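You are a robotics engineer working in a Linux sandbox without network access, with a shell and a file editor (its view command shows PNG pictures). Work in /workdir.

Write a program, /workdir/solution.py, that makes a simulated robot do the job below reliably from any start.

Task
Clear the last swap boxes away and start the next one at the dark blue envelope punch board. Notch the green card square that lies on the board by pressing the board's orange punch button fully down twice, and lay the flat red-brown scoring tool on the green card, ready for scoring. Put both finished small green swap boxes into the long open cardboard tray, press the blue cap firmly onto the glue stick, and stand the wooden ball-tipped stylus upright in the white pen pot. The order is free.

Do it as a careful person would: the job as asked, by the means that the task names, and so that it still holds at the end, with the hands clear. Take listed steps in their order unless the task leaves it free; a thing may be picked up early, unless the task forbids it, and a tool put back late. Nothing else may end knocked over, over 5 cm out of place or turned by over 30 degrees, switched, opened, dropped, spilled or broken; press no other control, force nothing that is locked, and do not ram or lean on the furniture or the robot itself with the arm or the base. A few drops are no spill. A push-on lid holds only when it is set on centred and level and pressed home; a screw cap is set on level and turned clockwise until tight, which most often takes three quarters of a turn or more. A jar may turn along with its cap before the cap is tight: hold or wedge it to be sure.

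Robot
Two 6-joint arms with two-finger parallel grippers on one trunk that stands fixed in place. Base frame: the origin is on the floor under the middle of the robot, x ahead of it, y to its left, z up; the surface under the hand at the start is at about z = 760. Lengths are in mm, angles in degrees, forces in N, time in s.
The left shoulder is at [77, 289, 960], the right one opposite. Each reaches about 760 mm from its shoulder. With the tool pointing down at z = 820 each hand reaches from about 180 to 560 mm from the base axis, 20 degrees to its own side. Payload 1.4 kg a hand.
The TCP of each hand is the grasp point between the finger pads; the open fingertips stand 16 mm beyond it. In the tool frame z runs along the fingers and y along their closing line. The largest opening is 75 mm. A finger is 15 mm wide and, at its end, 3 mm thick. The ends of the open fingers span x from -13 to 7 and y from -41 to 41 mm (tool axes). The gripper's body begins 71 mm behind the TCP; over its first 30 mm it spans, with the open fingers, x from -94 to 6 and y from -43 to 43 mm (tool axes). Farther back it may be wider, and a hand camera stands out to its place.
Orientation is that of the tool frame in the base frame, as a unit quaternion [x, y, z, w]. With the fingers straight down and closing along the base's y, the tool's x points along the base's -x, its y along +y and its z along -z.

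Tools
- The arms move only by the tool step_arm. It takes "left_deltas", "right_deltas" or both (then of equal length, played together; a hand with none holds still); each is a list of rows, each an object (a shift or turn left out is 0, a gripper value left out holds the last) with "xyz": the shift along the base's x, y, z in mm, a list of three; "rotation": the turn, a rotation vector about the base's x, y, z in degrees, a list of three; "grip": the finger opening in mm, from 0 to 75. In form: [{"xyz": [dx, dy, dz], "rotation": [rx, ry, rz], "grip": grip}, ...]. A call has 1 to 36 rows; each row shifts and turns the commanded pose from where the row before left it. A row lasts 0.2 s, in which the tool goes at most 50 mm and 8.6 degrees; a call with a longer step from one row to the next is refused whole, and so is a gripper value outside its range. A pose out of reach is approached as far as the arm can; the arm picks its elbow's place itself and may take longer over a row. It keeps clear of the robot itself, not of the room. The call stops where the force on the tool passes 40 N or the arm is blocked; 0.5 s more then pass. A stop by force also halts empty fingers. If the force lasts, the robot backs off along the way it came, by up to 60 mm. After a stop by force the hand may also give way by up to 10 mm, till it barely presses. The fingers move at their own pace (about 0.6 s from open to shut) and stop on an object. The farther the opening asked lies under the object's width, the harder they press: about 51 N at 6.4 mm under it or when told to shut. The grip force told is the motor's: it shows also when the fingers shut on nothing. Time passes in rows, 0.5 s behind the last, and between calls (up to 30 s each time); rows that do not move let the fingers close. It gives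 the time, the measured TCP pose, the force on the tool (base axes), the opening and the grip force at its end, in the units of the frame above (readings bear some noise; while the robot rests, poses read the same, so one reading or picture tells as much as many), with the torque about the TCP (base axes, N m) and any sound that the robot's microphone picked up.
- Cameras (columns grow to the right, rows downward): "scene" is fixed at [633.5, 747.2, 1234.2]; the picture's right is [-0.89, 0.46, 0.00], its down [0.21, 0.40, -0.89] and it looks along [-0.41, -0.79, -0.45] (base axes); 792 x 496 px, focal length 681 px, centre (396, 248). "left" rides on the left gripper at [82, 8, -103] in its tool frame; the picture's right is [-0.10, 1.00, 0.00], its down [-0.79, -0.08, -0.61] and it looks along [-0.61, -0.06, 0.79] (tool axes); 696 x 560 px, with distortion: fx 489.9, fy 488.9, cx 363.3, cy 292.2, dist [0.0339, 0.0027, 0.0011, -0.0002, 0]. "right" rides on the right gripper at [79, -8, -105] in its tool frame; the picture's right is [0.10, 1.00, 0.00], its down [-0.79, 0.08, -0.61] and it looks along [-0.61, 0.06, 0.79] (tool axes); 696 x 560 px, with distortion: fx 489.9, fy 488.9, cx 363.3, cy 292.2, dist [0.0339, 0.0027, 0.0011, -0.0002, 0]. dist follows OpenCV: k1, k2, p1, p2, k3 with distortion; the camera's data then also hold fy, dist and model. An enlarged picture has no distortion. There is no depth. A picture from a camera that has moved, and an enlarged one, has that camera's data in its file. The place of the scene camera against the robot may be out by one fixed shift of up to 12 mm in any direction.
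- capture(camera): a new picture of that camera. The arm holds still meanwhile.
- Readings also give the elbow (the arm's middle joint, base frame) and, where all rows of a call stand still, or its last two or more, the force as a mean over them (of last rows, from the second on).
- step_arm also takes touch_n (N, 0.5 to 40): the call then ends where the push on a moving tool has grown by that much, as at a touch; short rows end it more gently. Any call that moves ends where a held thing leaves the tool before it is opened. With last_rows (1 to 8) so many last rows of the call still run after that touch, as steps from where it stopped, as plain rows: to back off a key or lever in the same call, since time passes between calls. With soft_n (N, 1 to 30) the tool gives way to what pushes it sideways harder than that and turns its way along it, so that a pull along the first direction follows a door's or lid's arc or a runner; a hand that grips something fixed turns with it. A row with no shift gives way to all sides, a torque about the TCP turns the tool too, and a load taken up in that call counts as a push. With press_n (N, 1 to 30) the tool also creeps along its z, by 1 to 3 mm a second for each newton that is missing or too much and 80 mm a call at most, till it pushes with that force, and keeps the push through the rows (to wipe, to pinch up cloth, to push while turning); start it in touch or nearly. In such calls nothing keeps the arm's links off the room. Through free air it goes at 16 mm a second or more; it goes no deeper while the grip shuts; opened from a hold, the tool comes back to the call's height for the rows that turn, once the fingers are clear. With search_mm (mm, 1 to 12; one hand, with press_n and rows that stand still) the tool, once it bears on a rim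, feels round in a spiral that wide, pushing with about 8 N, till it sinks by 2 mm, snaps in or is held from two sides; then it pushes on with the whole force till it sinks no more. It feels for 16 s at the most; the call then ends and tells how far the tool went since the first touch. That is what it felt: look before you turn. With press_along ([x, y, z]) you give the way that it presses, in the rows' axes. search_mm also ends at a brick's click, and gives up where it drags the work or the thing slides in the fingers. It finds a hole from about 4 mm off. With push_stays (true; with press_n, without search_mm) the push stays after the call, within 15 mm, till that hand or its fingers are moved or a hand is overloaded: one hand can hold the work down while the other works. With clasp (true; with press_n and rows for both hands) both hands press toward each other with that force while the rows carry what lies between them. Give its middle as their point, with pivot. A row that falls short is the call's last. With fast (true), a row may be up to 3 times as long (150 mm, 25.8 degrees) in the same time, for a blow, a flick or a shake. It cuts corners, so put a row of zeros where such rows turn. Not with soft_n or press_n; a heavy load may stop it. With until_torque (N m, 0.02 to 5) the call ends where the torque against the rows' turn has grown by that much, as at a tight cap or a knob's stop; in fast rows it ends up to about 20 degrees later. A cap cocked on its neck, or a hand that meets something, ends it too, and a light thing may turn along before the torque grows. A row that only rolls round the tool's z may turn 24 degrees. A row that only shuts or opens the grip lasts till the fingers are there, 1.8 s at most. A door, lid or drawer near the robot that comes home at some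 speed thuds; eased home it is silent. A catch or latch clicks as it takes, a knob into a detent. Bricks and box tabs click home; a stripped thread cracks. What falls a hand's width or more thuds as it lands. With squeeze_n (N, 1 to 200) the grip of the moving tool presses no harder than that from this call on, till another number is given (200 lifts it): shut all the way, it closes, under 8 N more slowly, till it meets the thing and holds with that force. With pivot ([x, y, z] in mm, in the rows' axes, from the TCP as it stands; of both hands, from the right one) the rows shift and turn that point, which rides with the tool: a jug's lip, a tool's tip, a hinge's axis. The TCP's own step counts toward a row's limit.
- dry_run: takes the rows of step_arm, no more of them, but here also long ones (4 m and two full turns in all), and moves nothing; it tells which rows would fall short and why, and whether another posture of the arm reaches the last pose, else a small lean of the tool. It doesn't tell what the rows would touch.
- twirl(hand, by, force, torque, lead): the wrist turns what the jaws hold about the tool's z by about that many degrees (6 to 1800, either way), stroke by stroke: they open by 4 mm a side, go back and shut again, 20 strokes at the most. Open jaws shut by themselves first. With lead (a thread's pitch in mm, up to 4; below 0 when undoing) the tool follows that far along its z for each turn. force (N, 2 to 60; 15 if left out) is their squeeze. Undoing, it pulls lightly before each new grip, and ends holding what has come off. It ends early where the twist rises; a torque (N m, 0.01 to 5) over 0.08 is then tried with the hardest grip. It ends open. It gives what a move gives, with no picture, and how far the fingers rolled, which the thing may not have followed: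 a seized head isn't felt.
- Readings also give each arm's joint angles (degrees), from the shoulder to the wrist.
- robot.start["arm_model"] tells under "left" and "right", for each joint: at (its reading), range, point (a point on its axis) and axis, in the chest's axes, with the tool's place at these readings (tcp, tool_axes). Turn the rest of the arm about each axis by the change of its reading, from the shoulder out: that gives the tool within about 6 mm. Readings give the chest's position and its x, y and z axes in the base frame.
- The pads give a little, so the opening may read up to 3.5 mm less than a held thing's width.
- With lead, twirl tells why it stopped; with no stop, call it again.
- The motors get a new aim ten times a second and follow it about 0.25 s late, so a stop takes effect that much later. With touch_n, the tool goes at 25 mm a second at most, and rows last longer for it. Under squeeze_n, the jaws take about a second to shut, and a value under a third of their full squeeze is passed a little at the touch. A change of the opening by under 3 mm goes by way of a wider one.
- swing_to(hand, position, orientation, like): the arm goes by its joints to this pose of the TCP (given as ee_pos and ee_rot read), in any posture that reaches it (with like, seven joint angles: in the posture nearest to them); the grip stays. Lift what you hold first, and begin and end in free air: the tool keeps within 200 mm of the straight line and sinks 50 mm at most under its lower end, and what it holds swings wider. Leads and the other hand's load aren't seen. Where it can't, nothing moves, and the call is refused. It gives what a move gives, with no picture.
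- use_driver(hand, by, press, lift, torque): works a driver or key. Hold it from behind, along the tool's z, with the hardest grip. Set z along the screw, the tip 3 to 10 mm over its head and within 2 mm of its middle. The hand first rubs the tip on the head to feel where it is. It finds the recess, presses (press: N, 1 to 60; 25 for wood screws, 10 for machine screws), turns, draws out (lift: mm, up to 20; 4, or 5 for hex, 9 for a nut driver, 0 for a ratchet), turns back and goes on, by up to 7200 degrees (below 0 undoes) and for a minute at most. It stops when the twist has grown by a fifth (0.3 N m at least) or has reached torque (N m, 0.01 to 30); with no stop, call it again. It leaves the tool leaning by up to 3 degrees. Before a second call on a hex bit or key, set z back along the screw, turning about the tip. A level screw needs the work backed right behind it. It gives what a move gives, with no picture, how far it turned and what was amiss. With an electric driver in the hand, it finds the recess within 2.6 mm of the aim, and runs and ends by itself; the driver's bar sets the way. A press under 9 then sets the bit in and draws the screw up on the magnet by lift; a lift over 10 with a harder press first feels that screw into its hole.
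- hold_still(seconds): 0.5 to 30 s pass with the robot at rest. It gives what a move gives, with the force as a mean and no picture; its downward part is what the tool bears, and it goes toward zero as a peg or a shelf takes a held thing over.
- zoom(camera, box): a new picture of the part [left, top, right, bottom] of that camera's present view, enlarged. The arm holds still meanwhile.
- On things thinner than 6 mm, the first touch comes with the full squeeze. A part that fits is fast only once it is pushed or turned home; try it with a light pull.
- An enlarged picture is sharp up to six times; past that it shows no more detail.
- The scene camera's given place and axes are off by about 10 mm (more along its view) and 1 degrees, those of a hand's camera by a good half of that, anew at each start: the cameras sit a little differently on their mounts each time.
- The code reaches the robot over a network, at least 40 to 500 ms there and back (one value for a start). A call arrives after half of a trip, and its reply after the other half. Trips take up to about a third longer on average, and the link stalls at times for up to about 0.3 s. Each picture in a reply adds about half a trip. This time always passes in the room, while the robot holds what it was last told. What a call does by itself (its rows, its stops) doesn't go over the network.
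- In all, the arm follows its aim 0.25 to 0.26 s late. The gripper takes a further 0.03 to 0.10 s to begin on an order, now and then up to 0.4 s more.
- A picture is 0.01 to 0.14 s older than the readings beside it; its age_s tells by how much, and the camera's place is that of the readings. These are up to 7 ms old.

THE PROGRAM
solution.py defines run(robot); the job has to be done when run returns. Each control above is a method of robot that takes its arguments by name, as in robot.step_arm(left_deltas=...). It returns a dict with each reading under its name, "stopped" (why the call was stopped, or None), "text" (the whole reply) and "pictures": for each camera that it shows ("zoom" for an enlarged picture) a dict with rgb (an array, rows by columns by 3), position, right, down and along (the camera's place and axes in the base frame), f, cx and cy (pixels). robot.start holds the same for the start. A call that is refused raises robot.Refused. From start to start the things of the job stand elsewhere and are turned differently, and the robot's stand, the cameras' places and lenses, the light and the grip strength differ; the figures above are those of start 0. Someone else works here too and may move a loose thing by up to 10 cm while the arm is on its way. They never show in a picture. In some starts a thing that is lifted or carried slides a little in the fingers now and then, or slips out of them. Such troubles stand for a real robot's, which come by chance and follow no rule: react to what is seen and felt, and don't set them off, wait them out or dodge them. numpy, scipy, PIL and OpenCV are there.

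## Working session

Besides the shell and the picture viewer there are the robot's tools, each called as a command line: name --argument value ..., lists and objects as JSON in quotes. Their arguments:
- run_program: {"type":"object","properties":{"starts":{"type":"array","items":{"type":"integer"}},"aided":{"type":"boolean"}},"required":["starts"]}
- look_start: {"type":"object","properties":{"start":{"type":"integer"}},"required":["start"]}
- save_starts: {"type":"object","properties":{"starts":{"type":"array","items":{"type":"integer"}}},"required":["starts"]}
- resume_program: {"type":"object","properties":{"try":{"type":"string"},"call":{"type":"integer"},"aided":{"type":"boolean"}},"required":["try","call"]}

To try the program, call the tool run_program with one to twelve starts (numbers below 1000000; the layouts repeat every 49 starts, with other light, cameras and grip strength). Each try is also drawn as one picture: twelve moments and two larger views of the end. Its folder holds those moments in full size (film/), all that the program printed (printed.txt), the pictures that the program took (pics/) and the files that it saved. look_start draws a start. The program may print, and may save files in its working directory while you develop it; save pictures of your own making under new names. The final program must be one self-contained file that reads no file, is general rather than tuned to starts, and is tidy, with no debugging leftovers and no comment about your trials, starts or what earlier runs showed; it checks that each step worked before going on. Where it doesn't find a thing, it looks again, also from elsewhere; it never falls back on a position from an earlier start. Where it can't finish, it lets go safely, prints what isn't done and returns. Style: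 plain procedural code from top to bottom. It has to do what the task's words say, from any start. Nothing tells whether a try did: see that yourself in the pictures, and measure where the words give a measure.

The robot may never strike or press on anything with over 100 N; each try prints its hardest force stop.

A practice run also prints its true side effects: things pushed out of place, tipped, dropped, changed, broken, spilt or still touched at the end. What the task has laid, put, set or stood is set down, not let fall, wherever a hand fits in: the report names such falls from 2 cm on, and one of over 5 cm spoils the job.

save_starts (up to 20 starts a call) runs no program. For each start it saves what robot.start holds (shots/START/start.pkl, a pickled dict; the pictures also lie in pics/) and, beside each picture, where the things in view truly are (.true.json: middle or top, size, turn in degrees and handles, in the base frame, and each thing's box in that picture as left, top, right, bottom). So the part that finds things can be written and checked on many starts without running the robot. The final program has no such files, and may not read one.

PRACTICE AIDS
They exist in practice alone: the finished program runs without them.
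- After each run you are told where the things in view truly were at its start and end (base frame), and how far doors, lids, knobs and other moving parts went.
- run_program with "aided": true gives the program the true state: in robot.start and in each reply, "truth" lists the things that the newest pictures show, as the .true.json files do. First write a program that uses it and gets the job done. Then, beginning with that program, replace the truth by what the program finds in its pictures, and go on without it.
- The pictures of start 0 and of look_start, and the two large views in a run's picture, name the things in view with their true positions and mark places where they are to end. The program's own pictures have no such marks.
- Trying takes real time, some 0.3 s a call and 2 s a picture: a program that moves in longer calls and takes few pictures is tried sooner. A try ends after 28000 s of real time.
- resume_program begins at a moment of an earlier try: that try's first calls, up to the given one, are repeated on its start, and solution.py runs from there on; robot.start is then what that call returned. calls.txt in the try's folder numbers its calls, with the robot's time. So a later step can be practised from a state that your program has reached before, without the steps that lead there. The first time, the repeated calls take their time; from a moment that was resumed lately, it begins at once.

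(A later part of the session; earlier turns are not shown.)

```bash
cd /workdir; cat dev/core.py
```

```text
from contextlib import suppress
from types import SimpleNamespace

import cv2
import numpy as np
from scipy.optimize import least_squares
from scipy.spatial.transform import Rotation

TABLE = 760.0
CARD_TOP, CARD_SIDE = TABLE + 8.7, 104.35
HANDS = ("left", "right")
JOINTS = [0, 1, 3, 4, 5, 6]
UP = np.array([0.0, 0.0, 1.0])
EMPTY = np.zeros((0, 4))


class Trouble(Exception):
    """A step did not work."""


# ---------------------------------------------------------------- geometry

def turn(rotvec):
    return Rotation.from_rotvec(rotvec, degrees=True).as_matrix()


def rotvec(matrix):
    return Rotation.from_matrix(matrix).as_rotvec(degrees=True)


def heading(yaw):
    a = np.radians(yaw)
    return np.stack([np.cos(a), np.sin(a), 0 * a], -1)


def bearing(vector):
    return np.degrees(np.arctan2(vector[..., 1], vector[..., 0]))


def wrap(angle, period=360.0):
    return (angle + period / 2) % period - period / 2


def attitude(yaw, tilt, roll=0.0):
    """Tool axes with the fingers leaning by tilt from straight down toward yaw, and by roll to the side of it."""
    angles = np.stack(np.broadcast_arrays(yaw, roll, 180.0 - tilt), -1)
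    return Rotation.from_euler("ZXY", angles.reshape(-1, 3), degrees=True).as_matrix().reshape(angles.shape + (3,))


def apply(matrix, vector):
    return np.einsum("...ij,...j->...i", matrix, vector)


def combinations(*values):
    return [grid.ravel() for grid in np.meshgrid(*values)]


def circle(radius, z, count=36):
    return radius * heading(np.arange(count) * 360 / count) + z * UP


def rectangle(length, width, z, step=1000.0):
    """Points round a level rectangle: its corners, and more at about that step."""
    corners = np.array([(1, 1, 1), (-1, 1, 1), (-1, -1, 1), (1, -1, 1), (1, 1, 1)]) * [length / 2, width / 2, z]
    return np.vstack([np.linspace(a, b, int(np.linalg.norm(b - a) / step) + 1, endpoint=False) for a, b in zip(corners, corners[1:])])


# ---------------------------------------------------------------- arm model

def make_arm(start, hand):
    model, chest = start["arm_model"][hand], np.array(start["chest position"])
    axes = np.array(model["axis"])[JOINTS]
    arm = SimpleNamespace(
        hand=hand, zero=np.array(model["at"])[JOINTS], limits=np.array(model["range"])[JOINTS],
        points=np.array(model["point"])[JOINTS] + chest, axes=axes / np.linalg.norm(axes, axis=1)[:, None],
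        tcp=np.array(model["tcp"]) + chest, tool=Rotation.from_matrix(np.array(model["tool_axes"]).T).as_matrix(),
        offsets=np.zeros(6), mount=np.zeros(6), foot=np.zeros(6), slack=np.zeros(6), lead=np.zeros(6), load=EMPTY,
        parked=None)
    place, axes = read_pose(start, hand)
    picture = start["pictures"][hand]
    arm.eye = axes.T @ (picture["position"] - place)
    arm.eye_axes = axes.T @ picture_axes(picture)
    arm.lens, arm.size = picture_lens(picture), np.array(picture["rgb"].shape[1::-1])
    return arm


SAG = np.array([0, 0.0008, 0.0015, 0.006, 0.006, 0])
BACKLASH = np.array([0.15, 0, 0, 0.05, 0.05, 0.04])
STIFFNESS = np.array([80.0, 80.0, 80.0, 10.0, 10.0, 10.0])
FRICTION = np.array([0.18, 0.6, 0.45, 0.32, 0.32, 0.35]) + BACKLASH
MOST_LEAD = np.array([0.4, 1.0, 0.9, 0.5, 0.5, 0.5])


def forward(arm, q):
    """TCP, tool axes, joint points and joint axes for joint angles q (one set or many)."""
    rot, shift, points, axes = np.broadcast_to(np.eye(3), q.shape[:-1] + (3, 3)), 0.0, [], []
    for j in range(6):
        points.append(rot @ arm.points[j] + shift)
        axes.append(rot @ arm.axes[j])
        rot = rot @ turn((q[..., j:j + 1] - arm.zero[j]) * arm.axes[j])
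        shift = points[j] - rot @ arm.points[j]
    return rot @ arm.tcp + shift, rot @ arm.tool, np.stack(points, -2), np.stack(axes, -2)


def inverse(arm, place, axes, seed=None):
    """Joint angles for tool poses, and how far they fall short."""
    if seed is None:
        out = bearing(place - apply(axes, np.array([44.0, 0, 167])) - arm.points[0])
        roll = wrap(bearing(axes[..., 1]) - 90 - out)
        sign = arm.axes[0][2]
        seed = np.stack(np.broadcast_arrays(sign * out, 30.0, 80.0, 50.0, 90.0, -sign * roll), -1)
    q = np.clip(seed, *arm.limits.T)
    for _ in range(16):
        tcp, tool, points, pivots = forward(arm, q)
        miss = np.concatenate([place - tcp, 3 * rotvec(axes @ np.swapaxes(tool, -1, -2))], -1)
        rate = np.concatenate([np.radians(np.cross(pivots, tcp[..., None, :] - points)), 3 * pivots], -1)
        step = np.linalg.solve(rate @ np.swapaxes(rate, -1, -2) + 0.01 * np.eye(6), apply(rate, miss)[..., None])[..., 0]
        q = np.clip(q + step / np.maximum(1, np.abs(step).max(-1, keepdims=True) / 20), *arm.limits.T)
        if np.abs(step).max() < 0.001:
            break
    return q, np.linalg.norm(miss, axis=-1)


def joint_errors(arm, q):
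    """True minus read joint angles: the calibrated offsets and the wrist's sag under the hand."""
    tcp, tool, points, axes = forward(arm, q)
    lever = np.cross((tcp + apply(tool, np.array([-40.0, 0, -110])))[..., None, :] - points, -UP)
    return arm.offsets + SAG * (lever * axes).sum(-1)


def read_pose(readings, hand):
    return np.array(readings[hand + "_ee_pos"]), Rotation.from_quat(readings[hand + "_ee_rot"]).as_matrix()


def read_joints(readings, hand):
    return np.array(readings[hand + "_joint angles"])[JOINTS]


def corrected(arm, q, slack, place, axes):
    """Where a frame that rides on the hand, read at this place with these axes, truly is."""
    read_tcp, read_tool = forward(arm, q)[:2]
    tcp, tool = forward(arm, q - slack + joint_errors(arm, q))[:2]
    change, lean = tool @ np.swapaxes(read_tool, -1, -2), turn(arm.foot[3:])
    return arm.points[0] + arm.foot[:3] + (tcp + apply(change, place - read_tcp) - arm.points[0]) @ lean.T, lean @ change @ axes


def true_pose(arm, q):
    return corrected(arm, q, 0.0, *forward(arm, q)[:2])


def hand_pose(job, arm):
    return corrected(arm, read_joints(job.now, arm.hand), arm.slack, *read_pose(job.now, arm.hand))


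def joints_now(job, arm):
    return inverse(arm, *read_pose(job.now, arm.hand), read_joints(job.now, arm.hand))[0] - arm.slack


def joints_for(arm, place, axes, seed=None):
    """Readings at which the hand is truly at this pose, and how far that falls short."""
    lean = turn(arm.foot[3:])
    place, axes = arm.points[0] + (place - arm.points[0] - arm.foot[:3]) @ lean, lean.T @ axes
    q = inverse(arm, place, axes, seed)[0]
    errors = joint_errors(arm, q)
    shifted = SimpleNamespace(**{**vars(arm), "limits": arm.limits + arm.offsets[:, None]})
    q, short = inverse(shifted, place, axes, q)
    return q - errors, short


# ---------------------------------------------------------------- room for the hand

BODY = np.array([(x, y, -88, 25) for x in (-14, -44, -74) for y in (-24, 24)]
                + [(-44, 0, -135, 40), (-44, 0, -190, 55), (25, 0, -120, 12), (55, 0, -118, 14), (88, 0, -114, 27)], float)
FINGER_BALLS = np.array([(-3, 2, 7, 6), (-4, 3, -7, 9), (-17, 3, -8, 7), (-9, 5, -25, 13), (-29, 5, -26, 10),
                         (-5, 8, -46, 13), (-28, 8, -46, 16), (-51, 8, -47, 11),
                         (-5, 12, -62, 13), (-35, 12, -62, 13), (-66, 12, -60, 14), (-88, 10, -60, 11)], float)
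STAND, MAST = np.array([153.0, 420.0, 847.0]), (0.0, 0.0, 40.0, 2000.0)
STAND_BALLS = np.array([(x, side * y, z, radius) for side in (-1, 1) for x, y, z, radius in (
    (-76, 31, -53, 46), (-3, 51, -68, 27), (-3, 30, -18, 27), (101, 0, -118, 21), (-44, 0, -135, 65))], float)
KEEP_OFF = np.array([[0, 0, 38, 0, 10, 0], [0, 0, 8, 0, 10, 0]])
HOVER = 60.0
RIMS = {"tray": (rectangle(197, 127, 28, 10), 2), "pot": (circle(39, 98, 24), 2)}
BULKS = {"tray": RIMS["tray"], "pot": ([108 * UP], 42), "stick": ([88 * UP], 14), "cap": ([29 * UP], 14),
         "box": (rectangle(36, 18, 20), 12), "button": ([22 * UP], 24), "card": ([6 * UP], 90),
         "tool": (np.linspace((-48, 0, 6), (48, 0, 6), 7), 9), "stylus": (np.linspace((-50, 0, 9), (50, 0, 9), 9), 5)}


def kind_of(name):
    return name.split()[-1]


def obstacles(job, arm, at):
    """What is in the hand's way, as upright cylinders: x, y, radius, top.

    Of the thing at which it is to work only a rim counts, nor does the board under it; the other arm will have made room.
    """
    posts = [MAST] + [(*one.points[0][:2], 55.0, 1010.0) for one in job.arms.values()] + job.clutter
    on_board = at and job.things[at].place[2] > CARD_TOP - 2
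    for name, thing in job.things.items():
        tops, radius = RIMS.get(name, ([], 0)) if name == at or name == "card" and on_board else BULKS[kind_of(name)]
        posts += [(x, y, radius, z) for x, y, z in placed(np.reshape(tops, (-1, 3)), thing)]
    if not at:
        place, axes, points, _ = forward(other_arm(job, arm), read_joints(job.now, other_arm(job, arm).hand))
        parts = np.vstack([np.linspace(points[2], points[3], 5), place + BODY[:, :3] @ axes.T, place])
        posts += [(x, y, 50.0, 2000.0) for x, y, _ in parts]
    return np.array(posts)


def other_arm(job, arm):
    return job.arms["left" if arm.hand == "right" else "right"]


def nearest_arm(job, thing):
    return min(job.arms.values(), key=lambda arm: np.linalg.norm(thing.place - arm.points[0]))


def placed(points, thing):
    return thing.place + points @ turn(thing.yaw * UP).T


def clearance(job, arm, places, axes, opening, at=None):
    """How far the hand and its load stay from the table and the known things.

    Where it works at a thing, that thing does not count, and the fingers may touch the table.
    """
    load = EMPTY if at else arm.load
    balls = np.vstack([BODY, FINGER_BALLS, FINGER_BALLS * [1, -1, 1, 1], load])
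    slides = np.repeat([0, 0.5, -0.5, 0], [len(BODY), len(FINGER_BALLS), len(FINGER_BALLS), len(load)])
    middles = places[:, None] + np.einsum("nij,bj->nbi", axes, balls[:, :3])
    middles += slides[:, None] * (np.reshape(opening, (-1, 1)) * axes[:, :, 1])[:, None]
    gaps = np.full(middles.shape[:2], np.inf)
    xs, ys, zs = np.moveaxis(middles, -1, 0).copy()
    posts = obstacles(job, arm, at)
    beyond = np.maximum(middles.min((0, 1))[:2] - posts[:, :2], posts[:, :2] - middles.max((0, 1))[:2]).max(1)
    for x, y, radius, top in posts[beyond < posts[:, 2] + 60]:
        near = (np.abs(xs - x) < radius + 90) & (np.abs(ys - y) < radius + 90) & (zs < top + 90)
        aside, above = np.hypot(xs[near] - x, ys[near] - y) - radius, zs[near] - top
        gaps[near] = np.minimum(gaps[near], np.hypot(aside.clip(0), above.clip(0)) + np.maximum(aside, above).clip(None, 0))
    low = len(BODY) if at else len(balls)
    gaps[:, :low] = np.minimum(gaps[:, :low], middles[:, :low, 2] - TABLE - 5)
    return (gaps - balls[:, 3]).min(1)


def off_stand(arm, q):
    """How far the hand is from where the robot halts it before its own stand."""
    places, axes = forward(arm, q)[:2]
    middles = places[:, None] + np.einsum("nij,bj->nbi", axes, STAND_BALLS[:, :3])
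    return (np.linalg.norm(np.maximum(np.abs(middles) - STAND, 0), axis=-1) - STAND_BALLS[:, 3]).min(1)


YAW, TILT, ROLL, ASIDE, OPENING, LIKING = range(3, 9)


def make_ways(place, yaw, tilt, roll, aside, opening, liking):
    """Ways to work at a thing, as rows: the TCP and attitude in its frame, a shift to the side, the opening, a liking."""
    return np.stack(np.broadcast_arrays(*np.moveaxis(place, -1, 0), yaw, tilt, roll, aside, opening, liking), -1)


def stance(thing, ways):
    place = placed(ways[..., :3] + ways[..., ASIDE, None] * heading(ways[..., YAW] + 90), thing)
    return place, attitude(thing.yaw + ways[..., YAW], ways[..., TILT], ways[..., ROLL])


def perch(place, axes, hover):
    """Above a place of work and drawn back from it, so that the hand camera has it in view."""
    return place + hover * UP - axes[..., 2] * [60, 60, 0]


def joint_room(arm, places, axes):
    """The joint readings for these poses, and how far they stay from the joints' ends and the robot's stand."""
    q, short = joints_for(arm, places, axes)
    spare = np.minimum(q - arm.limits[:, 0] - KEEP_OFF[0], arm.limits[:, 1] - q - KEEP_OFF[1]).min(1)
    return q, np.minimum(np.where(short < 0.5, 1.5 * spare, -1), 1.5 * off_stand(arm, q) - 4)


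def rate(job, arm, name, ways, hover):
    """Score ways to work at a thing by the room that they leave the hand and the joints; -inf where one will not do."""
    rows, back = np.unique(ways.reshape(-1, ways.shape[-1]).round(1), axis=0, return_inverse=True)
    places, axes = stance(job.things[name], rows)
    room, ease = np.minimum(clearance(job, arm, places, axes, rows[:, OPENING], name), 15), np.zeros(len(rows))
    for halts in (places + hover * UP, perch(places, axes, hover), places):
        live = np.flatnonzero(room > 1)
        if len(live):
            q, spare = joint_room(arm, halts[live], axes[live])
            room[live] = np.minimum(room[live], spare)
            ease[live] = -np.abs(q - [0, 0, 100, 0, 90, 0]) @ [0, 0, 0.03, 0, 0.05, 0.02]
    scores = np.where(room > 1, np.minimum(room, 5 + 0.4 * room) + ease - np.abs(rows[:, TILT:OPENING]) @ [0.06, 0.5, 0.35] + rows[:, LIKING], -np.inf)
    return scores[back.ravel()].reshape(ways.shape[:-1])


# ---------------------------------------------------------------- moving

def send(job, arm, rows, **options):
    before, arm.parked = read_joints(job.now, arm.hand), None
    job.now = job.robot.step_arm(**{arm.hand + "_deltas": rows}, **options)
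    arm.slack = np.clip(arm.slack + read_joints(job.now, arm.hand) - before, -BACKLASH, BACKLASH)
    job.heard += job.now["text"].partition("heard:")[2]
    return job.now["stopped"]


def drive(job, arm, aims, grip=None, rest=0, **options):
    """Command a list of joint angles, and keep track of how far the command leads the arm."""
    places, axes = forward(arm, np.vstack([joints_now(job, arm) + arm.lead, aims]))[:2]
    rows = []
    for shift, spin in zip(np.diff(places, axis=0), rotvec(axes[1:] @ np.swapaxes(axes[:-1], 1, 2))):
        parts = int(max(np.linalg.norm(shift) / 45, np.linalg.norm(spin) / 8)) + 1
        rows += [{"xyz": (shift / parts).tolist(), "rotation": (spin / parts).tolist()} for _ in range(parts)]
    if grip is not None:
        rows[0]["grip"] = float(grip)
    rows += [{}] * rest
    for first in range(0, len(rows), 36):
        stopped = send(job, arm, rows[first:first + 36], **options)
        if stopped or "out of reach" in job.now["text"] or "commanded pose is now" in job.now["text"]:
            arm.lead = np.zeros(6)
            raise Trouble(stopped or "the arm fell short of its aim")
    arm.lead = aims[-1] - joints_now(job, arm)


def follow(job, arm, path, **options):
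    """Drive freely through a list of joint readings, leading the command by what friction holds back.

    A lead that is left beyond what friction explains is an error of the reckoning, and is dropped.
    """
    lags = [np.clip(arm.lead, -FRICTION, FRICTION)]
    for step in np.diff(np.vstack([joints_now(job, arm), path]), axis=0):
< truncated lines 326-389 >
...mum(1, 5 * np.minimum(share, 1 - share)), max(job.now[arm.hand + "_opening"], options.get("grip", 0))
    best, most = None, -np.inf
    for rise, unfold in ((0, 0), (4, 0), (8, 0), (0, 12), (14, 0), (0, 25), (22, 0), (12, 25), (32, 0)):
        along = share if rise < 8 else np.clip(1.25 * share - 0.125, 0, 1)
        bulge = rise * np.array([0, -1, -0.3, 1, 0, 0]) + unfold * np.array([0, 0.6, -1, 0.4, 0, 0])
        path = np.clip(start + along * (end - start) + arc * bulge, *bounds)
        room = np.minimum(clearance(job, arm, *true_pose(arm, path), opening), 3 * off_stand(arm, path) + 5)
        spare = (room - np.minimum(22, np.minimum(room[0] - 3 + 80 * share, room[-1] + 77 - 80 * share)[:, 0])).min()
        if spare > most + 1:
            best, most = path, spare
        if spare >= 0:
            break
    if most < -20:
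        raise Trouble("there is no free way for the hand")
    follow(job, arm, paced(arm, best), **options)


def line(job, arm, place, axes=None, pace=20.0, **options):
    """Go to a true pose in a straight line."""
    here, now = hand_pose(job, arm)
    spin = np.zeros(3) if axes is None else rotvec(axes @ now.T)
    share = eased(row_count(max(np.linalg.norm(place - here), 5 * np.linalg.norm(spin)), pace))
    seed = np.tile(read_joints(job.now, arm.hand), (len(share), 1))
    path = joints_for(arm, here + share * (place - here), turn(share * spin) @ now, seed)[0]
    follow(job, arm, path, **options)


def lift(job, arm, height, **options):
    """Go straight up, leaning the fingers outward where the arm would else be stretched."""
    place, axes = hand_pose(job, arm)
    leans = turn(np.outer(np.arange(0, 25, 3), heading(bearing(place - arm.points[0]) - 90))) @ axes
    q = joints_for(arm, np.tile(place + height * UP, (len(leans), 1)), leans)[0]
    line(job, arm, place + height * UP, leans[np.argmax(q[:, 2] > 44)], **options)


def sink(job, arm, place, beyond=0.0, step=4.0, stray=np.inf):
    """Go down to a true place, or up to so far beyond it, in short steps that make up for straying, till the hand bears on something.

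    It also ends once it has strayed by more than a limit. Gives the height over the place at which it ends.
    """
    radius, place = np.linalg.norm((place - arm.points[0])[:2]), place - beyond * UP
    across = np.cross(UP, heading(bearing(place - arm.points[0]))) * arm.axes[0][2]
    miss, lag = place - hand_pose(job, arm)[0], 0.0
    for _ in range(40):
        borne, early = job.now[arm.hand + "_wrist_force"][2], -miss[2] > beyond + 3
        if miss[2] > -1.5 or lag > np.interp(borne, [3, 3.1, 6], [15, 5, 1]) + 3.5 * early:
            break
        stuck = np.sign(miss @ across) * FRICTION[0] - np.clip(arm.lead[0], -FRICTION[0], FRICTION[0])
        nudge = 0.6 * np.radians(stuck) * radius * across * (abs(miss @ across) > 0.0012 * radius)
        drop, before = min(-miss[2], step), miss[2]
        push(job, arm, np.r_[0.7 * miss[:2], -drop] + nudge, rest=1)
        miss = place - hand_pose(job, arm)[0]
        lag = max(0.0, lag + drop - (miss[2] - before) - 0.5)
        if np.linalg.norm(miss[:2]) > stray:
            break
    return -miss[2] - beyond


def park(job, arm, outward=60.0):
    """Hold the hand high, in front of its shoulder and turned outward by that angle."""
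    yaw = outward * np.sign(arm.points[0][1])
    if arm.parked != outward:
        swing(job, arm, arm.points[0] * [1, 1, 0] + 250 * heading(yaw) + 990 * UP, attitude(yaw, 0.0))
    arm.parked = outward


def take_turn(job, arm):
    """Clear the other arm out of the way of this one."""
    park(job, other_arm(job, arm))
    job.busy = arm
    return arm


def note(job, arm, *more):
    p,R=hand_pose(job,arm); n=job.now; h=arm.hand
    snd=[l for l in n['text'].split('\n') if l.startswith('heard')]
    print('%.0f'%n['time'],h[0],*more,p,'F',np.array(n.get(h+'_mean force',n[h+'_wrist_force'])),'o',n[h+'_opening'],(n['stopped'] or '')[:70],*snd,file=job.out)


# ---------------------------------------------------------------- pictures

def picture_axes(picture):
    return Rotation.from_matrix(np.column_stack([picture["right"], picture["down"], picture["along"]])).as_matrix()


def picture_lens(picture):
    return np.array([[picture["f"], 0, picture["cx"]], [0, picture.get("fy", picture["f"]), picture["cy"]], [0, 0, 1]])


def make_view(picture, arm, readings):
    """A picture without lens distortion, with its colours as logarithmic ratios."""
    lens, rgb = picture_lens(picture), np.ascontiguousarray(picture["rgb"])
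    if picture.get("dist") is not None:
        rgb = cv2.undistort(rgb, lens, np.array(picture["dist"], float))
    logs = np.log(cv2.GaussianBlur(rgb.astype(np.float32), (0, 0), 0.8) + 4)
    view = SimpleNamespace(rgb=rgb, lens=lens, light=logs[..., 1], red=logs[..., 0] - logs[..., 1],
                           blue=logs[..., 2] - logs[..., 1], arm=arm,
                           read=(np.array(picture["position"], float), picture_axes(picture)))
    view.place, view.axes = view.read
    view.free = np.pad(np.ones(np.subtract(rgb.shape[:2], 8), np.uint8), 4)
    if arm:
        view.q, view.slack = read_joints(readings, arm.hand), arm.slack
        view.opening, view.load = readings[arm.hand + "_opening"], arm.load
        locate_view(view)
    return view


FINGER = [np.array(part, float) for part in (
    [(4, -1, 19), (4, 4, 19), (-9, -1, 19), (-9, 4, 19), (8, -1, -8), (8, 8, -8), (-16, -1, -8), (-16, 8, -8)],
    [(8, -1, -8), (8, 8, -8), (-16, -1, -8), (-16, 8, -8), (9, -1, -72), (9, 26, -52), (9, 29, -72), (-50, -1, -72)])]
SPHERE = np.vstack([circle(np.sqrt(1 - z ** 2), z, 12) for z in (-0.95, -0.55, 0, 0.55, 0.95)])
RAIL = np.array([(x, y, z) for x in (-94, 9) for y in (-75, 75) for z in (-64, -100)], float)


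def hand_pixels(view, points, mount):
    """Where points given in the tool frame show in that hand's camera."""
    arm = view.arm
    eye = SimpleNamespace(lens=view.lens, place=arm.eye + arm.eye_axes @ mount[:3], axes=arm.eye_axes @ turn(mount[3:]))
    return project(eye, points)


def locate_view(view):
    """Give a hand camera's view its true place, and mark what the gripper and its load hide."""
    place, axes = corrected(view.arm, view.q, view.slack, *view.read)
    view.place, view.axes = place + axes @ view.arm.mount[:3], axes @ turn(view.arm.mount[3:])
    view.free = np.pad(np.ones(np.subtract(view.rgb.shape[:2], 12), np.uint8), 6)
    load = [np.vstack([ball[:3] + 1.1 * ball[3] * SPHERE for ball in view.load])] if len(view.load) else []
    for part in [(part + [0, view.opening / 2, 0]) * [1, side, 1] for part in FINGER for side in (-1, 1)] + [RAIL] + load:
        pixels = np.clip(hand_pixels(view, part, view.arm.mount), -2e4, 2e4).astype(np.int32)
        cv2.fillConvexPoly(view.free, cv2.convexHull(pixels), 0)
    view.free = cv2.erode(view.free, np.ones((7, 7), np.uint8))


def snap(job, arm):
    return make_view(job.robot.capture(camera=arm.hand)["pictures"][arm.hand], arm, job.now)


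def enlarged(job, arm, target, size):
    """An enlarged picture from the hand, of so many mm to either side of a target."""
    place, axes = hand_pose(job, arm)
    half = int(arm.lens[0, 0] * size / np.linalg.norm(target - place - axes @ arm.eye))
    middle = hand_pixels(SimpleNamespace(arm=arm, lens=arm.lens), (target - place) @ axes, arm.mount)
    middle = np.clip(middle, half, arm.size - half).astype(int)
    picture = job.robot.zoom(camera=arm.hand, box=[*(middle - half).tolist(), *(middle + half).tolist()])["pictures"]["zoom"]
    return make_view(picture, arm, job.now)


def sample(image, pixels):
    return cv2.remap(image.astype(np.float32), pixels.astype(np.float32), None, cv2.INTER_LINEAR, borderMode=cv2.BORDER_REPLICATE)


def project(view, points):
    seen = (points - view.place) @ (view.axes @ view.lens.T)
    return seen[..., :2] / np.maximum(seen[..., 2:], 1e-3)


def on_level(view, pixels, z):
    """Where the rays through these pixels meet the level z."""
    rays = np.concatenate([pixels, np.ones_like(pixels[..., :1])], -1) @ np.linalg.inv(view.lens).T @ view.axes.T
    return view.place + rays * (z - view.place[2]) / np.minimum(rays[..., 2:], -1e-3)


def blobs(mask, least=30):
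    """The outlines of a mask's patches."""
    found = cv2.findContours(mask.astype(np.uint8), cv2.RETR_EXTERNAL, cv2.CHAIN_APPROX_NONE)[0]
    return [outline[:, 0] for outline in found if cv2.contourArea(outline) >= least]


def in_the_clear(view, pixels, margin=3):
    clear = cv2.erode(view.free, np.ones((2 * margin + 1,) * 2, np.uint8))
    return clear[pixels[:, 1], pixels[:, 0]] > 0


# ---------------------------------------------------------------- calibration

def card_outline(view):
    """The outline of the largest green patch that might be the card, or None."""
    best, most = None, 4500.0
    for outline in blobs((view.red < -0.4) & (view.blue < 0.12) & (view.free > 0), 400):
        flat = on_level(view, outline * 1.0, CARD_TOP)
        area = cv2.contourArea(flat[:, :2].astype(np.float32))
        if most < area < 17000 and np.linalg.norm(flat.mean(0)[:2]) < 700:
            best, most = outline, area
    return best


def card_sighting(view):
    """The green card's middle and yaw by this view, and for each side the pixels of the ends of its visible part; or None."""
    best = card_outline(view)
    if best is None:
        return None
    outward = np.roll(best, -4, 0) - np.roll(best, 4, 0)
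    outward = outward[:, ::-1] * [-1, 1] / np.maximum(1, np.linalg.norm(outward, axis=1))[:, None]
    rgb = sample(view.rgb, best[:, None] + outward[:, None] * np.linspace(-5, 5, 41)[:, None])
    green = rgb[..., 1] - rgb[..., 0]
    inside, outside = green[:, :6].mean(1), green[:, -6:].mean(1)
    share = ((green - outside[:, None]) / np.maximum(inside - outside, 1)[:, None]).clip(0, 1).mean(1)
    edge = best + outward * (10.25 * share[:, None] - 5.125)
    flat = on_level(view, edge, CARD_TOP)
    run = np.roll(flat, -4, 0) - np.roll(flat, 4, 0)
    plain = (rgb[:, -6:, 2].mean(1) > 0.9 * rgb[:, -6:, 1].mean(1)) & in_the_clear(view, best, 5)
    plain &= np.roll(plain, 4) & np.roll(plain, -4)
    if plain.sum() < 100:
        return None
    yaw = bearing(heading(4 * bearing(run[plain])).sum(0)) / 4
    normals, ends = heading(yaw + np.arange(0, 360, 90)), []
    for normal in normals:
        out = flat @ normal
        side = edge[plain & (out > out.max() - 9) & (np.abs(run @ normal) < 0.3 * np.linalg.norm(run, axis=1))]
        if len(side) < 12:
            return None
        along, middle = cv2.fitLine(side.astype(np.float32), cv2.DIST_HUBER, 0.5, 0.01, 0.001).reshape(2, 2)
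        ends.append(middle + np.outer(np.percentile((side - middle) @ along, [8, 92]), along))
    outs = (on_level(view, np.array(ends), CARD_TOP).mean(1) * normals).sum(1)
    if np.abs(np.log((outs[:2] + outs[2:]) / CARD_SIDE)).max() > 0.25:
        return None
    return SimpleNamespace(view=view, ends=ends, middle=outs @ normals / 2 + CARD_TOP * UP, yaw=yaw)


def card_sightings(views):
    """The sightings of the card in these views, placed by the latest calibration."""
    for view in views:
        locate_view(view)
    return list(filter(None, map(card_sighting, views)))


SPREAD = np.array([0.001, 0.4, 0.5, 3.0, 3.0, 3.5, 3.5, 3.5, 3.5, 0.35, 0.35, 0.35, 4.0, 1.0, 3.0, 0.15, 0.2, 0.3])
SIDE_SPREAD = 0.3
SHIFT_SIGMA, SHAPE_SIGMA = 0.5, 0.2


def set_errors(arm, x):
    """Joint offsets, camera mount and foot pose; the foot takes up the wrist's offsets, as the TCP reads about true."""
    side = np.sign(arm.points[0][1])
    arm.offsets, arm.mount = x[:6], x[6:12]
    arm.foot = x[12:] + [3.7 * x[3], 0, -4.0, 0.22 * side, -0.8, -0.3 * side * x[4]]


def calibrate(sightings):
    """Fit the arms' joint offsets, camera mounts and feet to each arm's sightings of the card."""
    arms, every = [seen[0].view.arm for seen in sightings], sum(sightings, [])
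    spread = np.r_[np.tile(SPREAD, len(arms)), 30, 30, 20, SIDE_SPREAD]
    yaw = bearing(heading(4 * np.array([one.yaw for one in every])).sum(0)) / 4
    guess = np.r_[np.median([one.middle for one in every], 0)[:2], yaw, CARD_SIDE]

    def misses(x):
        card_x, card_y, yaw, side = guess + (x * spread)[-4:]
        out = []
        for arm, own, seen in zip(arms, (x * spread)[:-4].reshape(len(arms), -1), sightings):
            set_errors(arm, own)
            places, axes = corrected(arm, *map(np.array, zip(*[(one.view.q, one.view.slack, *one.view.read) for one in seen])))
            for one, place, rot in zip(seen, places + axes @ own[6:9], axes @ turn(own[9:12])):
                flat = on_level(SimpleNamespace(lens=one.view.lens, place=place, axes=rot), np.array(one.ends), CARD_TOP)
                normals = heading(yaw + 90 * (np.arange(4) + np.round((one.yaw - yaw) / 90)))
                miss = apply(flat - [card_x, card_y, 0], normals) - side / 2
                shift = (miss[:2] - miss[2:]).mean(1) / 2
                out += [shift / SHIFT_SIGMA, (miss - np.r_[shift, -shift][:, None]).ravel() / SHAPE_SIGMA]
        return np.concatenate(out)

    x = np.zeros(len(spread))
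    for scale in (30.0, 2.0):
        x = least_squares(lambda x: np.r_[np.arcsinh(misses(x) / scale) * scale, x], x, max_nfev=25).x
    print('cal', guess + (x * spread)[-4:], np.sqrt(np.mean(misses(x) ** 2)), [len(seen) for seen in sightings])
    for arm, own in zip(arms, (x * spread)[:-4].reshape(len(arms), -1)):
        set_errors(arm, own)


GAZE = (0.0, 16.0)


def stations(job, arm, target, distances, gaze=GAZE):
    """Free hand poses whose camera has a target at these distances, so many degrees beside and above its picture's middle."""
    yaw, tilt, distance = combinations(np.arange(-100, 101, 20.0), np.arange(-30, 41, 10.0), distances)
    axes = attitude(bearing(target - arm.points[0]) + yaw, tilt)
    ray = arm.eye_axes @ turn([gaze[1], gaze[0], 0])[:, 2]
    places = target - apply(axes, arm.eye + np.outer(distance, ray))
    q, spare = joint_room(arm, places, axes)
    behind = np.array([max(target[0] - 70, STAND[0] + 20), 0, target[2]])
    over_stand = np.cross(places + axes @ arm.eye - behind, STAND + 12 - behind)[:, 1] < 0
    good = (spare > 5) & (clearance(job, arm, places, axes, 75) > 22) & (np.abs(q[:, 4] - 90) < 45) & over_stand
    if not good.any():
        raise Trouble("the hand has no room to look")
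    return [values[good] for values in (places, axes, q, yaw, tilt, distance)]


def card_stations(job, arm, card, been, count):
    """Hand poses that see the card, with joint angles as unlike each other's and those that have been as can be."""
    places, axes, q = stations(job, arm, card, np.arange(240, 400, 35.0), (0.0, 9.0))[:3]
    chosen = []
    for _ in range(count):
        chosen.append(np.argmax(np.linalg.norm(q[:, None] - np.array(been), axis=2).min(1)))
        been.append(q[chosen[-1]])
    return [(places[i], axes[i]) for i in sorted(chosen, key=lambda i: q[i, 5])]
```

```bash
cd /workdir; cat dev/steps.py
```

```text
from itertools import chain
from core import *
from sight import *


# ---------------------------------------------------------------- ways to take things and to set them down

ROUND = np.arange(0, 360, 10.0)
AHEAD = np.array([1.0, 0.0, 0.0])
SPARE = 16.0


def tips_at(along, yaw, tilt, roll, aside, width, gap, depth, liking=0.0):
    """Grips with the fingertips a gap above a thing's foot, and the pads, at that depth beyond the TCP, over its axis."""
    axes = attitude(yaw, tilt, roll)
    pads = apply(axes, np.array([-2.0, 0.0, depth])) * [1, 1, 0]
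    place = np.outer(along, AHEAD) - pads + np.outer(gap + 0.7 + np.abs(axes[:, 2]) @ [8.6, 10.0, 16.0], UP)
    ways = make_ways(place, yaw, tilt, roll, aside, width + SPARE + 2 * np.abs(aside), liking)
    return ways[ways[:, OPENING] <= 75]


def width_in(grips):
    """How wide the thing is between the fingers."""
    return grips[..., OPENING] - SPARE - 2 * np.abs(grips[..., ASIDE])


def box_grips():
    """Across either side, also askew, since the box turns square to the fingers as they shut."""
    side, skew, tilt, aside = combinations(ROUND[::9], [-30, -20, -10, 0, 10, 20, 30], np.arange(0, 49, 4.0), [-8, 0, 8])
    width = (np.where(side % 180, 54, 36) + 18 * np.abs(heading(skew)[:, 1])) / heading(skew)[:, 0]
    return tips_at(0 * side, side + skew, tilt, 0, aside, width, 3, 9, -0.25 * np.abs(skew))


def cap_grips():
    return tips_at(*combinations(0, ROUND, np.arange(0, 49, 3.0)), 0, 0, 25.5, 9, 7)


def low_enough(grips):
    """Leave out grips on a thin thing whose higher fingertip would pass over it."""
    rise = (grips[:, OPENING] - SPARE) * np.abs(heading(grips[:, ROLL])[:, 1])
    return grips[(grips[:, ASIDE] * grips[:, ROLL] >= 0) | (rise <= 3)]


def stylus_grips():
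    along, yaw, tilt, *rest = combinations([-34, 0, 28], [0, 180], np.arange(-18, 19, 6.0), *[[-14, -7, 0, 7, 14]] * 2)
    return low_enough(tips_at(along, yaw, tilt, *rest, 7, 0, 11, -3.0 * (along > 0) - 0.15 * np.maximum(tilt, 0)))


def tool_grips():
    along, *rest = combinations([-28, -5, 15], [0, 180], np.arange(-20, 21, 5.0), [-5, 0, 5], [-20, -10, 0, 10, 20])
    return low_enough(tips_at(along, *rest, 18, 0, 13, -0.15 * np.abs(along + 5)))


def laid(grips, spots, yaws):
    """For each grip, the ways to set the thing down as it lay, at any of the spots and turned by any of the yaws."""
    spot, yaw = combinations(np.arange(len(spots)), yaws)
    grips = grips[:, None]
    places = np.array(spots)[spot] + apply(turn(np.outer(yaw, UP)), grips[..., :3])
    return make_ways(places, (grips[..., YAW] + yaw) % 360, grips[..., TILT], 0, 0, width_in(grips) + SPARE, 0)


def box_drops(job, name, grips):
    """Into either half of the tray, or into the half that the other box has left free."""
    tray, other = job.things["tray"], job.things.get("second box" if name == "first box" else "first box")
    sides = [-np.sign((other.place - tray.place) @ heading(tray.yaw))] if other and in_tray(job, other) else [-1, 1]
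    return laid(grips, [(45 * side, 0, 4) for side in sides], ROUND)


def cap_drops(job, name, grips):
    return laid(grips, [CAP_SEAT * UP], ROUND)


def stylus_drops(job, name, grips):
    """With the free end on the pot's floor and the held end leaning a little away from the hand, close to the far rim."""
    end = np.where(grips[:, :1] > 15, -1, 1)
    foot = apply(np.swapaxes(attitude(*grips[:, YAW:ASIDE].T), 1, 2), 54 * end * AHEAD + 4.5 * UP - grips[:, :3]) * [1, 0, 1]
    yaw, lean, top = combinations(np.arange(5, 360, 15.0), [9.0, 12.0], [25.0, 29.0])
    forwards = end * np.cos(np.radians(grips[:, YAW, None]))
    tilt = grips[:, TILT, None] - (90 - lean) * forwards
    spot = 4 * UP + ((1.7 * lean - top) * forwards)[..., None] * heading(yaw)
    return make_ways(spot - apply(attitude(yaw, tilt), foot.round()[:, None]), yaw, tilt, 0, 0, 19, 0.5 * (top - 29 - lean + 12))


def toward_ruler(job):
    card = job.things["card"]
    return bearing(job.things["button"].place - card.place) - card.yaw


def tool_drops(job, name, grips):
    """Onto the card, more or less along the ruler that bears the button."""
    return laid(grips, [2.5 * UP - 4 * heading(toward_ruler(job))], toward_ruler(job) + np.r_[60:121:10, 240:301:10])


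def board_drops(job, name, grips):
    """Onto the board beside the card, where either hand can take the thing anew."""
    ruler = toward_ruler(job)
    spots = [90 * heading(ruler + side) - 12 * heading(ruler) - 0.7 * UP for side in (-90, 90)]
    return laid(grips, spots, ruler + np.r_[-60:61:15, 120:241:15])


HANDLING = {
    "box": SimpleNamespace(grips=box_grips(), thinnest=30, touch=0, squeeze=20, goal="tray", drops=box_drops, hover=HOVER,
                           load=[(0, 10, 33)], gaze=(0.0, 20.0)),
    "cap": SimpleNamespace(grips=cap_grips(), thinnest=19, touch=0, squeeze=40, goal="stick", drops=cap_drops, hover=45,
                           load=[(0, 14, 19)], gaze=(0.0, 19.0)),
    "stylus": SimpleNamespace(grips=stylus_grips(), thinnest=1.5, touch=9, squeeze=16, goal="pot", drops=stylus_drops, hover=115,
                              load=[(-50, 4, 6), (0, 4, 6), (50, 4, 6)], gaze=(15.0, 16.0)),
    "tool": SimpleNamespace(grips=tool_grips(), thinnest=10, touch=9, squeeze=30, goal="card", drops=tool_drops, hover=HOVER,
                            load=[(-48, 3, 10), (0, 3, 10), (48, 3, 10)], gaze=(17.0, 15.0)),
}


def doubts(job, name, grips):
    """What counts against grips that are like those already tried on a thing where it lies now."""
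    tried = [grip for place, grip in job.tried if np.linalg.norm(place - job.things[name].place) < 25]
    return sum(8 * np.exp(-np.abs(grips - grip).sum(1) / 25) for grip in tried)


def plan_for(job, name, goal, drops, hover, bonus=0.0):
    """The arm and grip that suit best both where a thing lies and a goal; a bonus may favour some of the drops there."""
    plan = SimpleNamespace(name=name, goal=goal, drops=drops, hover=hover, bonus=bonus, score=-np.inf)
    grips = HANDLING[kind_of(name)].grips
    for arm in job.arms.values():
        scores = rate(job, arm, name, grips, HOVER) - doubts(job, name, grips)
        good = np.argsort(-scores)[:min(400, np.isfinite(scores).sum())]
        if len(good):
            scores = scores[good] + (rate(job, arm, goal, drops(job, name, grips[good]), hover) + bonus).max(1)
            if scores.max() > plan.score:
                plan.score, plan.arm, plan.grip = scores.max(), arm, grips[good[scores.argmax()]]
    return plan


def best_plan(job, name):
    """Straight to the thing's goal or, if that is awkward, first to a place on the board from which it is easier."""
    how = HANDLING[kind_of(name)]
    plan = plan_for(job, name, how.goal, how.drops, how.hover)
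    if plan.score < -3:
        plain = how.grips[~how.grips[:, ROLL:OPENING].any(1)]
        onward = np.vstack([rate(job, arm, "card", board_drops(job, name, plain), HOVER)
                            + rate(job, arm, how.goal, how.drops(job, name, plain), how.hover).max(1, keepdims=True)
                            for arm in job.arms.values()])
        plan = max(plan, plan_for(job, name, "card", board_drops, HOVER, onward.max(0) - 28), key=lambda plan: plan.score)
    if plan.score == -np.inf:
        job.clutter = [(x, y, max(radius - 5, 2), top) for x, y, radius, top in job.clutter]
        raise Trouble("no hand has room for the " + name)
    return plan


def best_way(job, arm, name, ways, hover, bonus=0.0):
    scores = rate(job, arm, name, ways, hover) + bonus
    if scores.max() == -np.inf:
        raise Trouble("the hand has no room at the " + name)
    return ways[scores.argmax()]


# ---------------------------------------------------------------- taking and setting down

def holds(job, plan):
    return HANDLING[kind_of(plan.name)].thinnest < job.now[plan.arm.hand + "_opening"] < width_in(plan.grip) + 4


def pick(job, name):
    """Take a thing and lift it; gives the plan for it."""
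    how = HANDLING[kind_of(name)]
    for _ in range(4):
        locate(job, name, how.goal, "card", "button")
        plan = best_plan(job, name)
        arm = take_turn(job, plan.arm)
        place, axes = stance(job.things[name], plan.grip)
        swing(job, arm, perch(place, axes, HOVER), axes, grip=plan.grip[OPENING], rest=1)
        if still_there(job, arm, name):
            break
    else:
        raise Trouble(f"the {name} does not stay in its place")
    job.tried.append((job.things[name].place, plan.grip))
    place, axes = stance(job.things[name], plan.grip)
    line(job, arm, place + 28 * UP, axes, rest=1)
    left = sink(job, arm, place, how.touch)
    note(job, arm, "at", name, left)
    if left > 5:
        raise Trouble(f"the fingers met something on their way down to the {name}")
    if how.touch:
        bear(job, arm, -3 * UP, rows=2)
    if how.touch and plan.grip[ROLL]:
        set_grip(job, arm, width_in(plan.grip) + 6)
        sink(job, arm, place - 2 * UP, how.touch, step=3.0)
        bear(job, arm, -3 * UP, rows=2)
    set_grip(job, arm, 0, squeeze_n=how.squeeze)
    if plan.grip[ASIDE] or plan.grip[LIKING] < -4:
        set_grip(job, arm, job.now[arm.hand + "_opening"] + 8)
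        set_grip(job, arm, 0)
    note(job, arm, "shut", name, plan.grip)
    if not holds(job, plan):
        raise Trouble("the fingers missed the " + name)
    plan.origin, plan.pose, plan.gaze, job.held = job.things.pop(name), hand_pose(job, arm), how.gaze, plan
    place, axes = plan.pose
    plan.foot = (plan.origin.place - place) @ axes * [1, 0, 1]
    yaw, tilt = plan.grip[YAW:ROLL]
    plan.grip = make_ways(-attitude(yaw, tilt) @ plan.foot, yaw, tilt, 0, 0, width_in(plan.grip) + SPARE, 0)
    arm.load = np.array([(*(placed(x * AHEAD + z * UP, plan.origin) - place) @ axes * [1, 0, 1], radius) for x, z, radius in how.load])
    lift(job, arm, HOVER)
    return plan


def bring(job, plan):
    """Look whether the goal is still there and carry the held thing over it; gives the hand's pose to set it down."""
    old, goal = job.things[plan.goal], look_for(job, plan.arm, plan.goal)
    if plan.goal == "tray" and alike(old, goal):
        goal = job.things["tray"] = old
    drops = plan.drops(job, plan.name, plan.grip[None])[0]
    place, axes = stance(goal, best_way(job, plan.arm, plan.goal, drops, plan.hover, plan.bonus))
    swing(job, take_turn(job, plan.arm), place + plan.hover * UP, axes, rest=1)
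    if not holds(job, plan):
        raise Trouble(f"the {plan.name} has slipped out")
    return place, axes


def release(job, plan):
    """Open the fingers, note where the thing has been left, and draw the hand back."""
    arm = plan.arm
    place, axes = hand_pose(job, arm)
    set_grip(job, arm, min(75, job.now[arm.hand + "_opening"] + 12))
    job.held, arm.load = None, EMPTY
    yaw = bearing(axes @ plan.pose[1].T @ heading(plan.origin.yaw))
    job.things[plan.name] = job.things["pot"] if plan.goal == "pot" else SimpleNamespace(place=place + axes @ plan.foot, yaw=yaw)
    lift(job, arm, 50, pace=12)


def set_down(job, plan, place, axes):
    line(job, plan.arm, place + 14 * UP, axes, rest=1)
    left = sink(job, plan.arm, place, 6 if plan.goal == "pot" else 1)
    note(job, plan.arm, "down", left, plan.grip)
    if left > 14 and plan.goal:
        raise Trouble(f"the {plan.name} met something on its way down")
    bear(job, plan.arm, -0.5 * UP, rows=2)
    note(job, plan.arm, "eased")
    release(job, plan)
    look_for(job, plan.arm, plan.name)


def move_thing(job, name):
    plan = pick(job, name)
    set_down(job, plan, *bring(job, plan))


# ---------------------------------------------------------------- the cap

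CAP_RADIUS, NECK_RADIUS = 12.6, 10.3


def watch_from_the_side(job, holder, target):
    """Bring the other hand to where its camera sees a target across the holder's line of sight."""
    arm = other_arm(job, holder)
    places, axes, _, _, _, far = stations(job, arm, target, np.arange(230, 420, 30.0))
    sights = (target - places - axes @ arm.eye) / far[:, None]
    across = np.abs(sights @ hand_pose(job, holder)[1][:, 1])
    best = np.argmax(across - 0.001 * far)
    swing(job, arm, places[best], axes[best], rest=1, grip=75)
    note(job, arm, "side", across[best], far[best], sights[best])


FINE = 0.1


def slopes(view, image, middle, heights):
    """How an image changes from side to side on an upright plane through a middle: a row for each height."""
    sideways = np.arange(-220, 221)[:, None] * FINE * heading(bearing(middle - view.place) + 90)
    strip = sample(image, project(view, middle + sideways + heights[:, None, None] * UP))
    return np.gradient(cv2.GaussianBlur(strip, (0, 0), 1.5), axis=1)


def paired(left, right, radius):
    """For each row and each place of a cylinder's axis, how well both its edges show."""
    half, edges = round(radius / FINE), [cv2.GaussianBlur(side, (0, 0), 5) for side in (left, right)]
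    return np.pad(edges[0][:, :-2 * half] * edges[1][:, 2 * half:], ((0, 0), (half, half)))


def between_edges(left, right, radius):
    """How far beside the strip's middle a cylinder's axis lies; each edge is placed by itself."""
    axis, half = paired(left, right, radius).sum(0).argmax(), round(radius / FINE)
    near = [np.clip(axis + shift + np.arange(-9, 10), 0, left.shape[1] - 1) for shift in (-half, half)]
    return FINE * (np.mean([cells[side.sum(0)[cells].argmax()] for side, cells in zip((left, right), near)]) - left.shape[1] // 2)


def beside_cap(view, middle):
    """By its blue outline just over the rim."""
    rise = slopes(view, view.blue, middle, np.arange(-13, 14, 0.2))
    fit = paired(rise.clip(0), -rise.clip(None, 0), CAP_RADIUS)
    shown = fit[:, fit.sum(0).argmax()]
    rise = rise[np.argmax(shown > 0.4 * shown.max()):][:22]
    return between_edges(rise.clip(0), -rise.clip(None, 0), CAP_RADIUS)


def beside_neck(view, middle):
    rise = np.linalg.norm(slopes(view, np.log(view.rgb + 10.0), middle, np.arange(63, 73, 0.2)), axis=2)
    return between_edges(rise, rise, NECK_RADIUS)


def upright_axis(views, middle, beside):
    """Where an upright thing near that middle stands, from how far beside it that shows in two pictures."""
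    for _ in range(2):
        across = [heading(bearing(middle - view.place) + 90) for view in views]
        middle = middle + np.linalg.solve([*across, UP], [beside(view, middle) for view in views] + [0])
    return middle


def cap_offset(job, plan):
    """How far the stick's neck stands beside the held cap, from an enlarged picture of each hand."""
    place, axes = hand_pose(job, plan.arm)
    cap, stick = place + axes @ plan.foot, job.things["stick"]
    views = [enlarged(job, arm, (cap + stick.place + 72 * UP) / 2, 30.0) for arm in job.arms.values()]
    cap = upright_axis(views, cap, beside_cap)
    stick.place = upright_axis(views, stick.place, beside_neck)
    note(job, plan.arm, "cap in hand", (cap - place) @ axes, plan.foot, "cap", cap, "stick", stick.place)
    return (stick.place - cap) * [1, 1, 0]


def goes_over_neck(job, arm, seat):
    """Lower the cap; whether it gets past the neck's rim. Where it lands on the rim, the hand strays outward instead."""
    sink(job, arm, seat + 24 * UP)
    return sink(job, arm, seat + 12 * UP, step=3.0, stray=3.0) < 1.5


def fit_cap(job, name):
    """Lower the cap over the stick's neck, aiming anew where it lands on the rim, and press it till it snaps home."""
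    plan = pick(job, name)
    arm, (seat, axes) = plan.arm, bring(job, plan)
    if plan.goal != "stick":
        return set_down(job, plan, seat, axes)
    stick = job.things["stick"]
    watch_from_the_side(job, arm, stick.place + 80 * UP)
    if not sighted(job, snap(job, other_arm(job, arm)), "stick"):
        raise Trouble("the glue stick is no longer under the cap")
    job.things["stick"], job.heard = stick, ""
    for short in (0.5, 1.1, 0.5, 0.0) * 3:
        line(job, arm, seat + 36 * UP, axes, pace=10, rest=1)
        offset = cap_offset(job, plan)
        seat[:2] = (hand_pose(job, arm)[0] + offset - short * heading(bearing(seat - arm.points[0])))[:2]
        if np.linalg.norm(offset) < 5 and goes_over_neck(job, arm, seat):
            break
        note(job, arm, "peck", hand_pose(job, arm)[0] - seat)
        line(job, arm, seat + 46 * UP, axes, pace=12)
    else:
        raise Trouble("the cap does not go over the stick's neck")
    sink(job, arm, seat + UP)
    for force in (4, 8, 12, 15, 18, 21, 24, 27, 30):
        if "snap" in job.heard:
            break
        press(job, arm, 0.5 * (seat - hand_pose(job, arm)[0]) * [1, 1, 0] - force * UP, rest=2)
        note(job, arm, "press", force, hand_pose(job, arm)[0] - seat)
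    if "snap" not in job.heard and not -6 < hand_pose(job, arm)[0][2] - seat[2] < 2:
        raise Trouble("the cap does not snap home")
    job.capped = True
    bear(job, arm, -UP)
    note(job, arm, "eased", hand_pose(job, arm)[0] - seat)
    release(job, plan)
    job.things["stick"].place[:2] = job.things[name].place[:2]
    look_for(job, arm, name)


# ---------------------------------------------------------------- the button

def press_button(job, name):
    """Press the button once, harder each time till it clicks home, and let it come up again."""
    ways = tips_at(*combinations(0, ROUND, 21), 0, 0, -SPARE, 24, 16)
    for _ in range(4):
        arm = take_turn(job, nearest_arm(job, locate(job, name)))
        way = best_way(job, arm, name, ways, HOVER)
        place, axes = stance(job.things[name], way)
        swing(job, arm, perch(place, axes, HOVER), axes, grip=0, rest=1, squeeze_n=200)
        if still_there(job, arm, name):
            break
    else:
        raise Trouble("the button does not stay in its place")
    place, axes = stance(job.things[name], way)
    along = attitude(bearing(place - arm.points[0]), 18.0)[:, 2]
    line(job, arm, place + 14 * UP, axes, rest=1)
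    sink(job, arm, place, 8)
    note(job, arm, "on button")
    job.heard = ""
    for force in (27, 32, 36, 39, 42, 45, 49):
        press(job, arm, force * along, rest=4)
        pressed = "click" in job.heard
        note(job, arm, "press", force)
        if pressed:
            break
    job.presses += pressed
    bear(job, arm, 0 * along)
    line(job, arm, place + 30 * UP, axes)
    if not pressed:
        raise Trouble("the button did not click")


# ---------------------------------------------------------------- the job

UNEXPLORED = [(400, 0, 1000, TABLE + 100)]
CHORES = {"button": (press_button, "the card is not notched twice"),
          "first box": (move_thing, "a swap box is not in the tray"),
          "second box": (move_thing, "a swap box is not in the tray"),
          "cap": (fit_cap, "the cap is not on the glue stick"),
          "stylus": (move_thing, "the stylus is not in the pen pot"),
          "tool": (move_thing, "the scoring tool is not on the card")}


def is_done(job, name):
    thing, kind = job.things.get(name), kind_of(name)
    if kind == "button":
        return job.presses >= 2
    goal = job.things.get(HANDLING[kind].goal)
    if not thing or not goal:
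        return False
    if kind == "box":
        return in_tray(job, thing)
    return np.linalg.norm((thing.place - goal.place)[:2]) < 20 and (kind != "cap" or job.capped)


def recover(job):
    """After a step has failed: put a held thing back where it was, and lift the hand clear."""
    arm, plan = job.busy, job.held
    if plan and not holds(job, plan):
        job.held, arm.load = None, EMPTY
    elif plan:
        arm = take_turn(job, plan.arm)
        lift(job, arm, 50)
        swing(job, arm, plan.pose[0] + HOVER * UP, plan.pose[1])
        plan.goal = None
        return set_down(job, plan, *plan.pose)
    if hand_pose(job, arm)[0][2] < TABLE + 110:
        lift(job, arm, 50, grip=min(75, job.now[arm.hand + "_opening"] + 10))


def attempt(job, step, *arguments, **options):
    """Whether a step goes through."""
    try:
        step(job, *arguments, **options)
    except (Trouble, job.robot.Refused) as trouble:
        print(f"{step.__name__.replace('_', ' ')}: {trouble}")
        note(job, job.busy, "TROUBLE", step.__name__, [a for a in arguments if isinstance(a, str)], trouble)
        return False
    return True


def work(job, name):
    """Do one chore, in several tries if need be; give it up if a thing that it needs is nowhere to be found."""
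    needs = ["card", "button"] + ([] if name == "button" else [name, HANDLING[kind_of(name)].goal])
    for _ in range(5):
        if is_done(job, name) or not attempt(job, locate, *needs) or is_done(job, name):
            return
        if not attempt(job, CHORES[name][0], name):
            any(attempt(job, recover) for _ in range(3))


def first_view_of_card(job, arm):
    """Have a hand look at green patches, in the first pictures or else round the table, till it sees the whole card."""
    start = job.robot.start
    first = (make_view(picture, job.arms.get(camera), start) for camera, picture in sorted(start["pictures"].items()))
    for hint in chain(first, look_round(job)):
        outline = card_outline(hint)
        if outline is not None and card_sighting(view := look_at(job, arm, on_level(hint, outline * 1.0, CARD_TOP).mean(0), 390)):
            return view
    raise Trouble("the card cannot be found")


def calibrate_arms(job):
    """Have each hand look at the card from many sides, and find from that how far the arms' readings are out."""
    views, been = {hand: [] for hand in HANDS}, {hand: [] for hand in HANDS}
    for _ in range(2):
        for hand, arm in job.arms.items():
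            if not card_sightings(views[hand]):
                views[hand].append(first_view_of_card(job, arm))
                been[hand].append(joints_now(job, arm))
            seen = card_sightings(views[hand])
            if len(seen) < 9:
                for pose in card_stations(job, take_turn(job, arm), seen[0].middle, been[hand], 9 - len(seen)):
                    if attempt(job, swing, arm, *pose, rest=1):
                        views[hand].append(snap(job, arm))
        sightings = [card_sightings(views[hand]) for hand in HANDS]
        calibrate(sightings)
    if min(map(len, sightings)) < 5:
        raise Trouble("the hand cameras see too little of the card")
    note(job, arm, "calibrated", [len(seen) for seen in sightings], [(a.offsets, a.mount, a.foot) for a in job.arms.values()])


def run(robot):
    arms = {hand: make_arm(robot.start, hand) for hand in HANDS}
    job = SimpleNamespace(robot=robot, now=robot.start, arms=arms, busy=arms["left"], held=None, things={}, clutter=UNEXPLORED,
                          tried=[], presses=0, capped=False, heard="")
    job.out = open("out.txt", "w", buffering=1)
    if any(attempt(job, calibrate_arms) for _ in range(3)):
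        attempt(job, survey)
        for _ in range(2):
            for name in CHORES:
                work(job, name)
            if attempt(job, survey) and all(is_done(job, name) for name in CHORES):
                break
    for arm in (job.busy, other_arm(job, job.busy)):
        attempt(job, park, arm, -15.0)
    for name, (_, lack) in CHORES.items():
        if not is_done(job, name):
            print("Not done:", lack)
    return job
```

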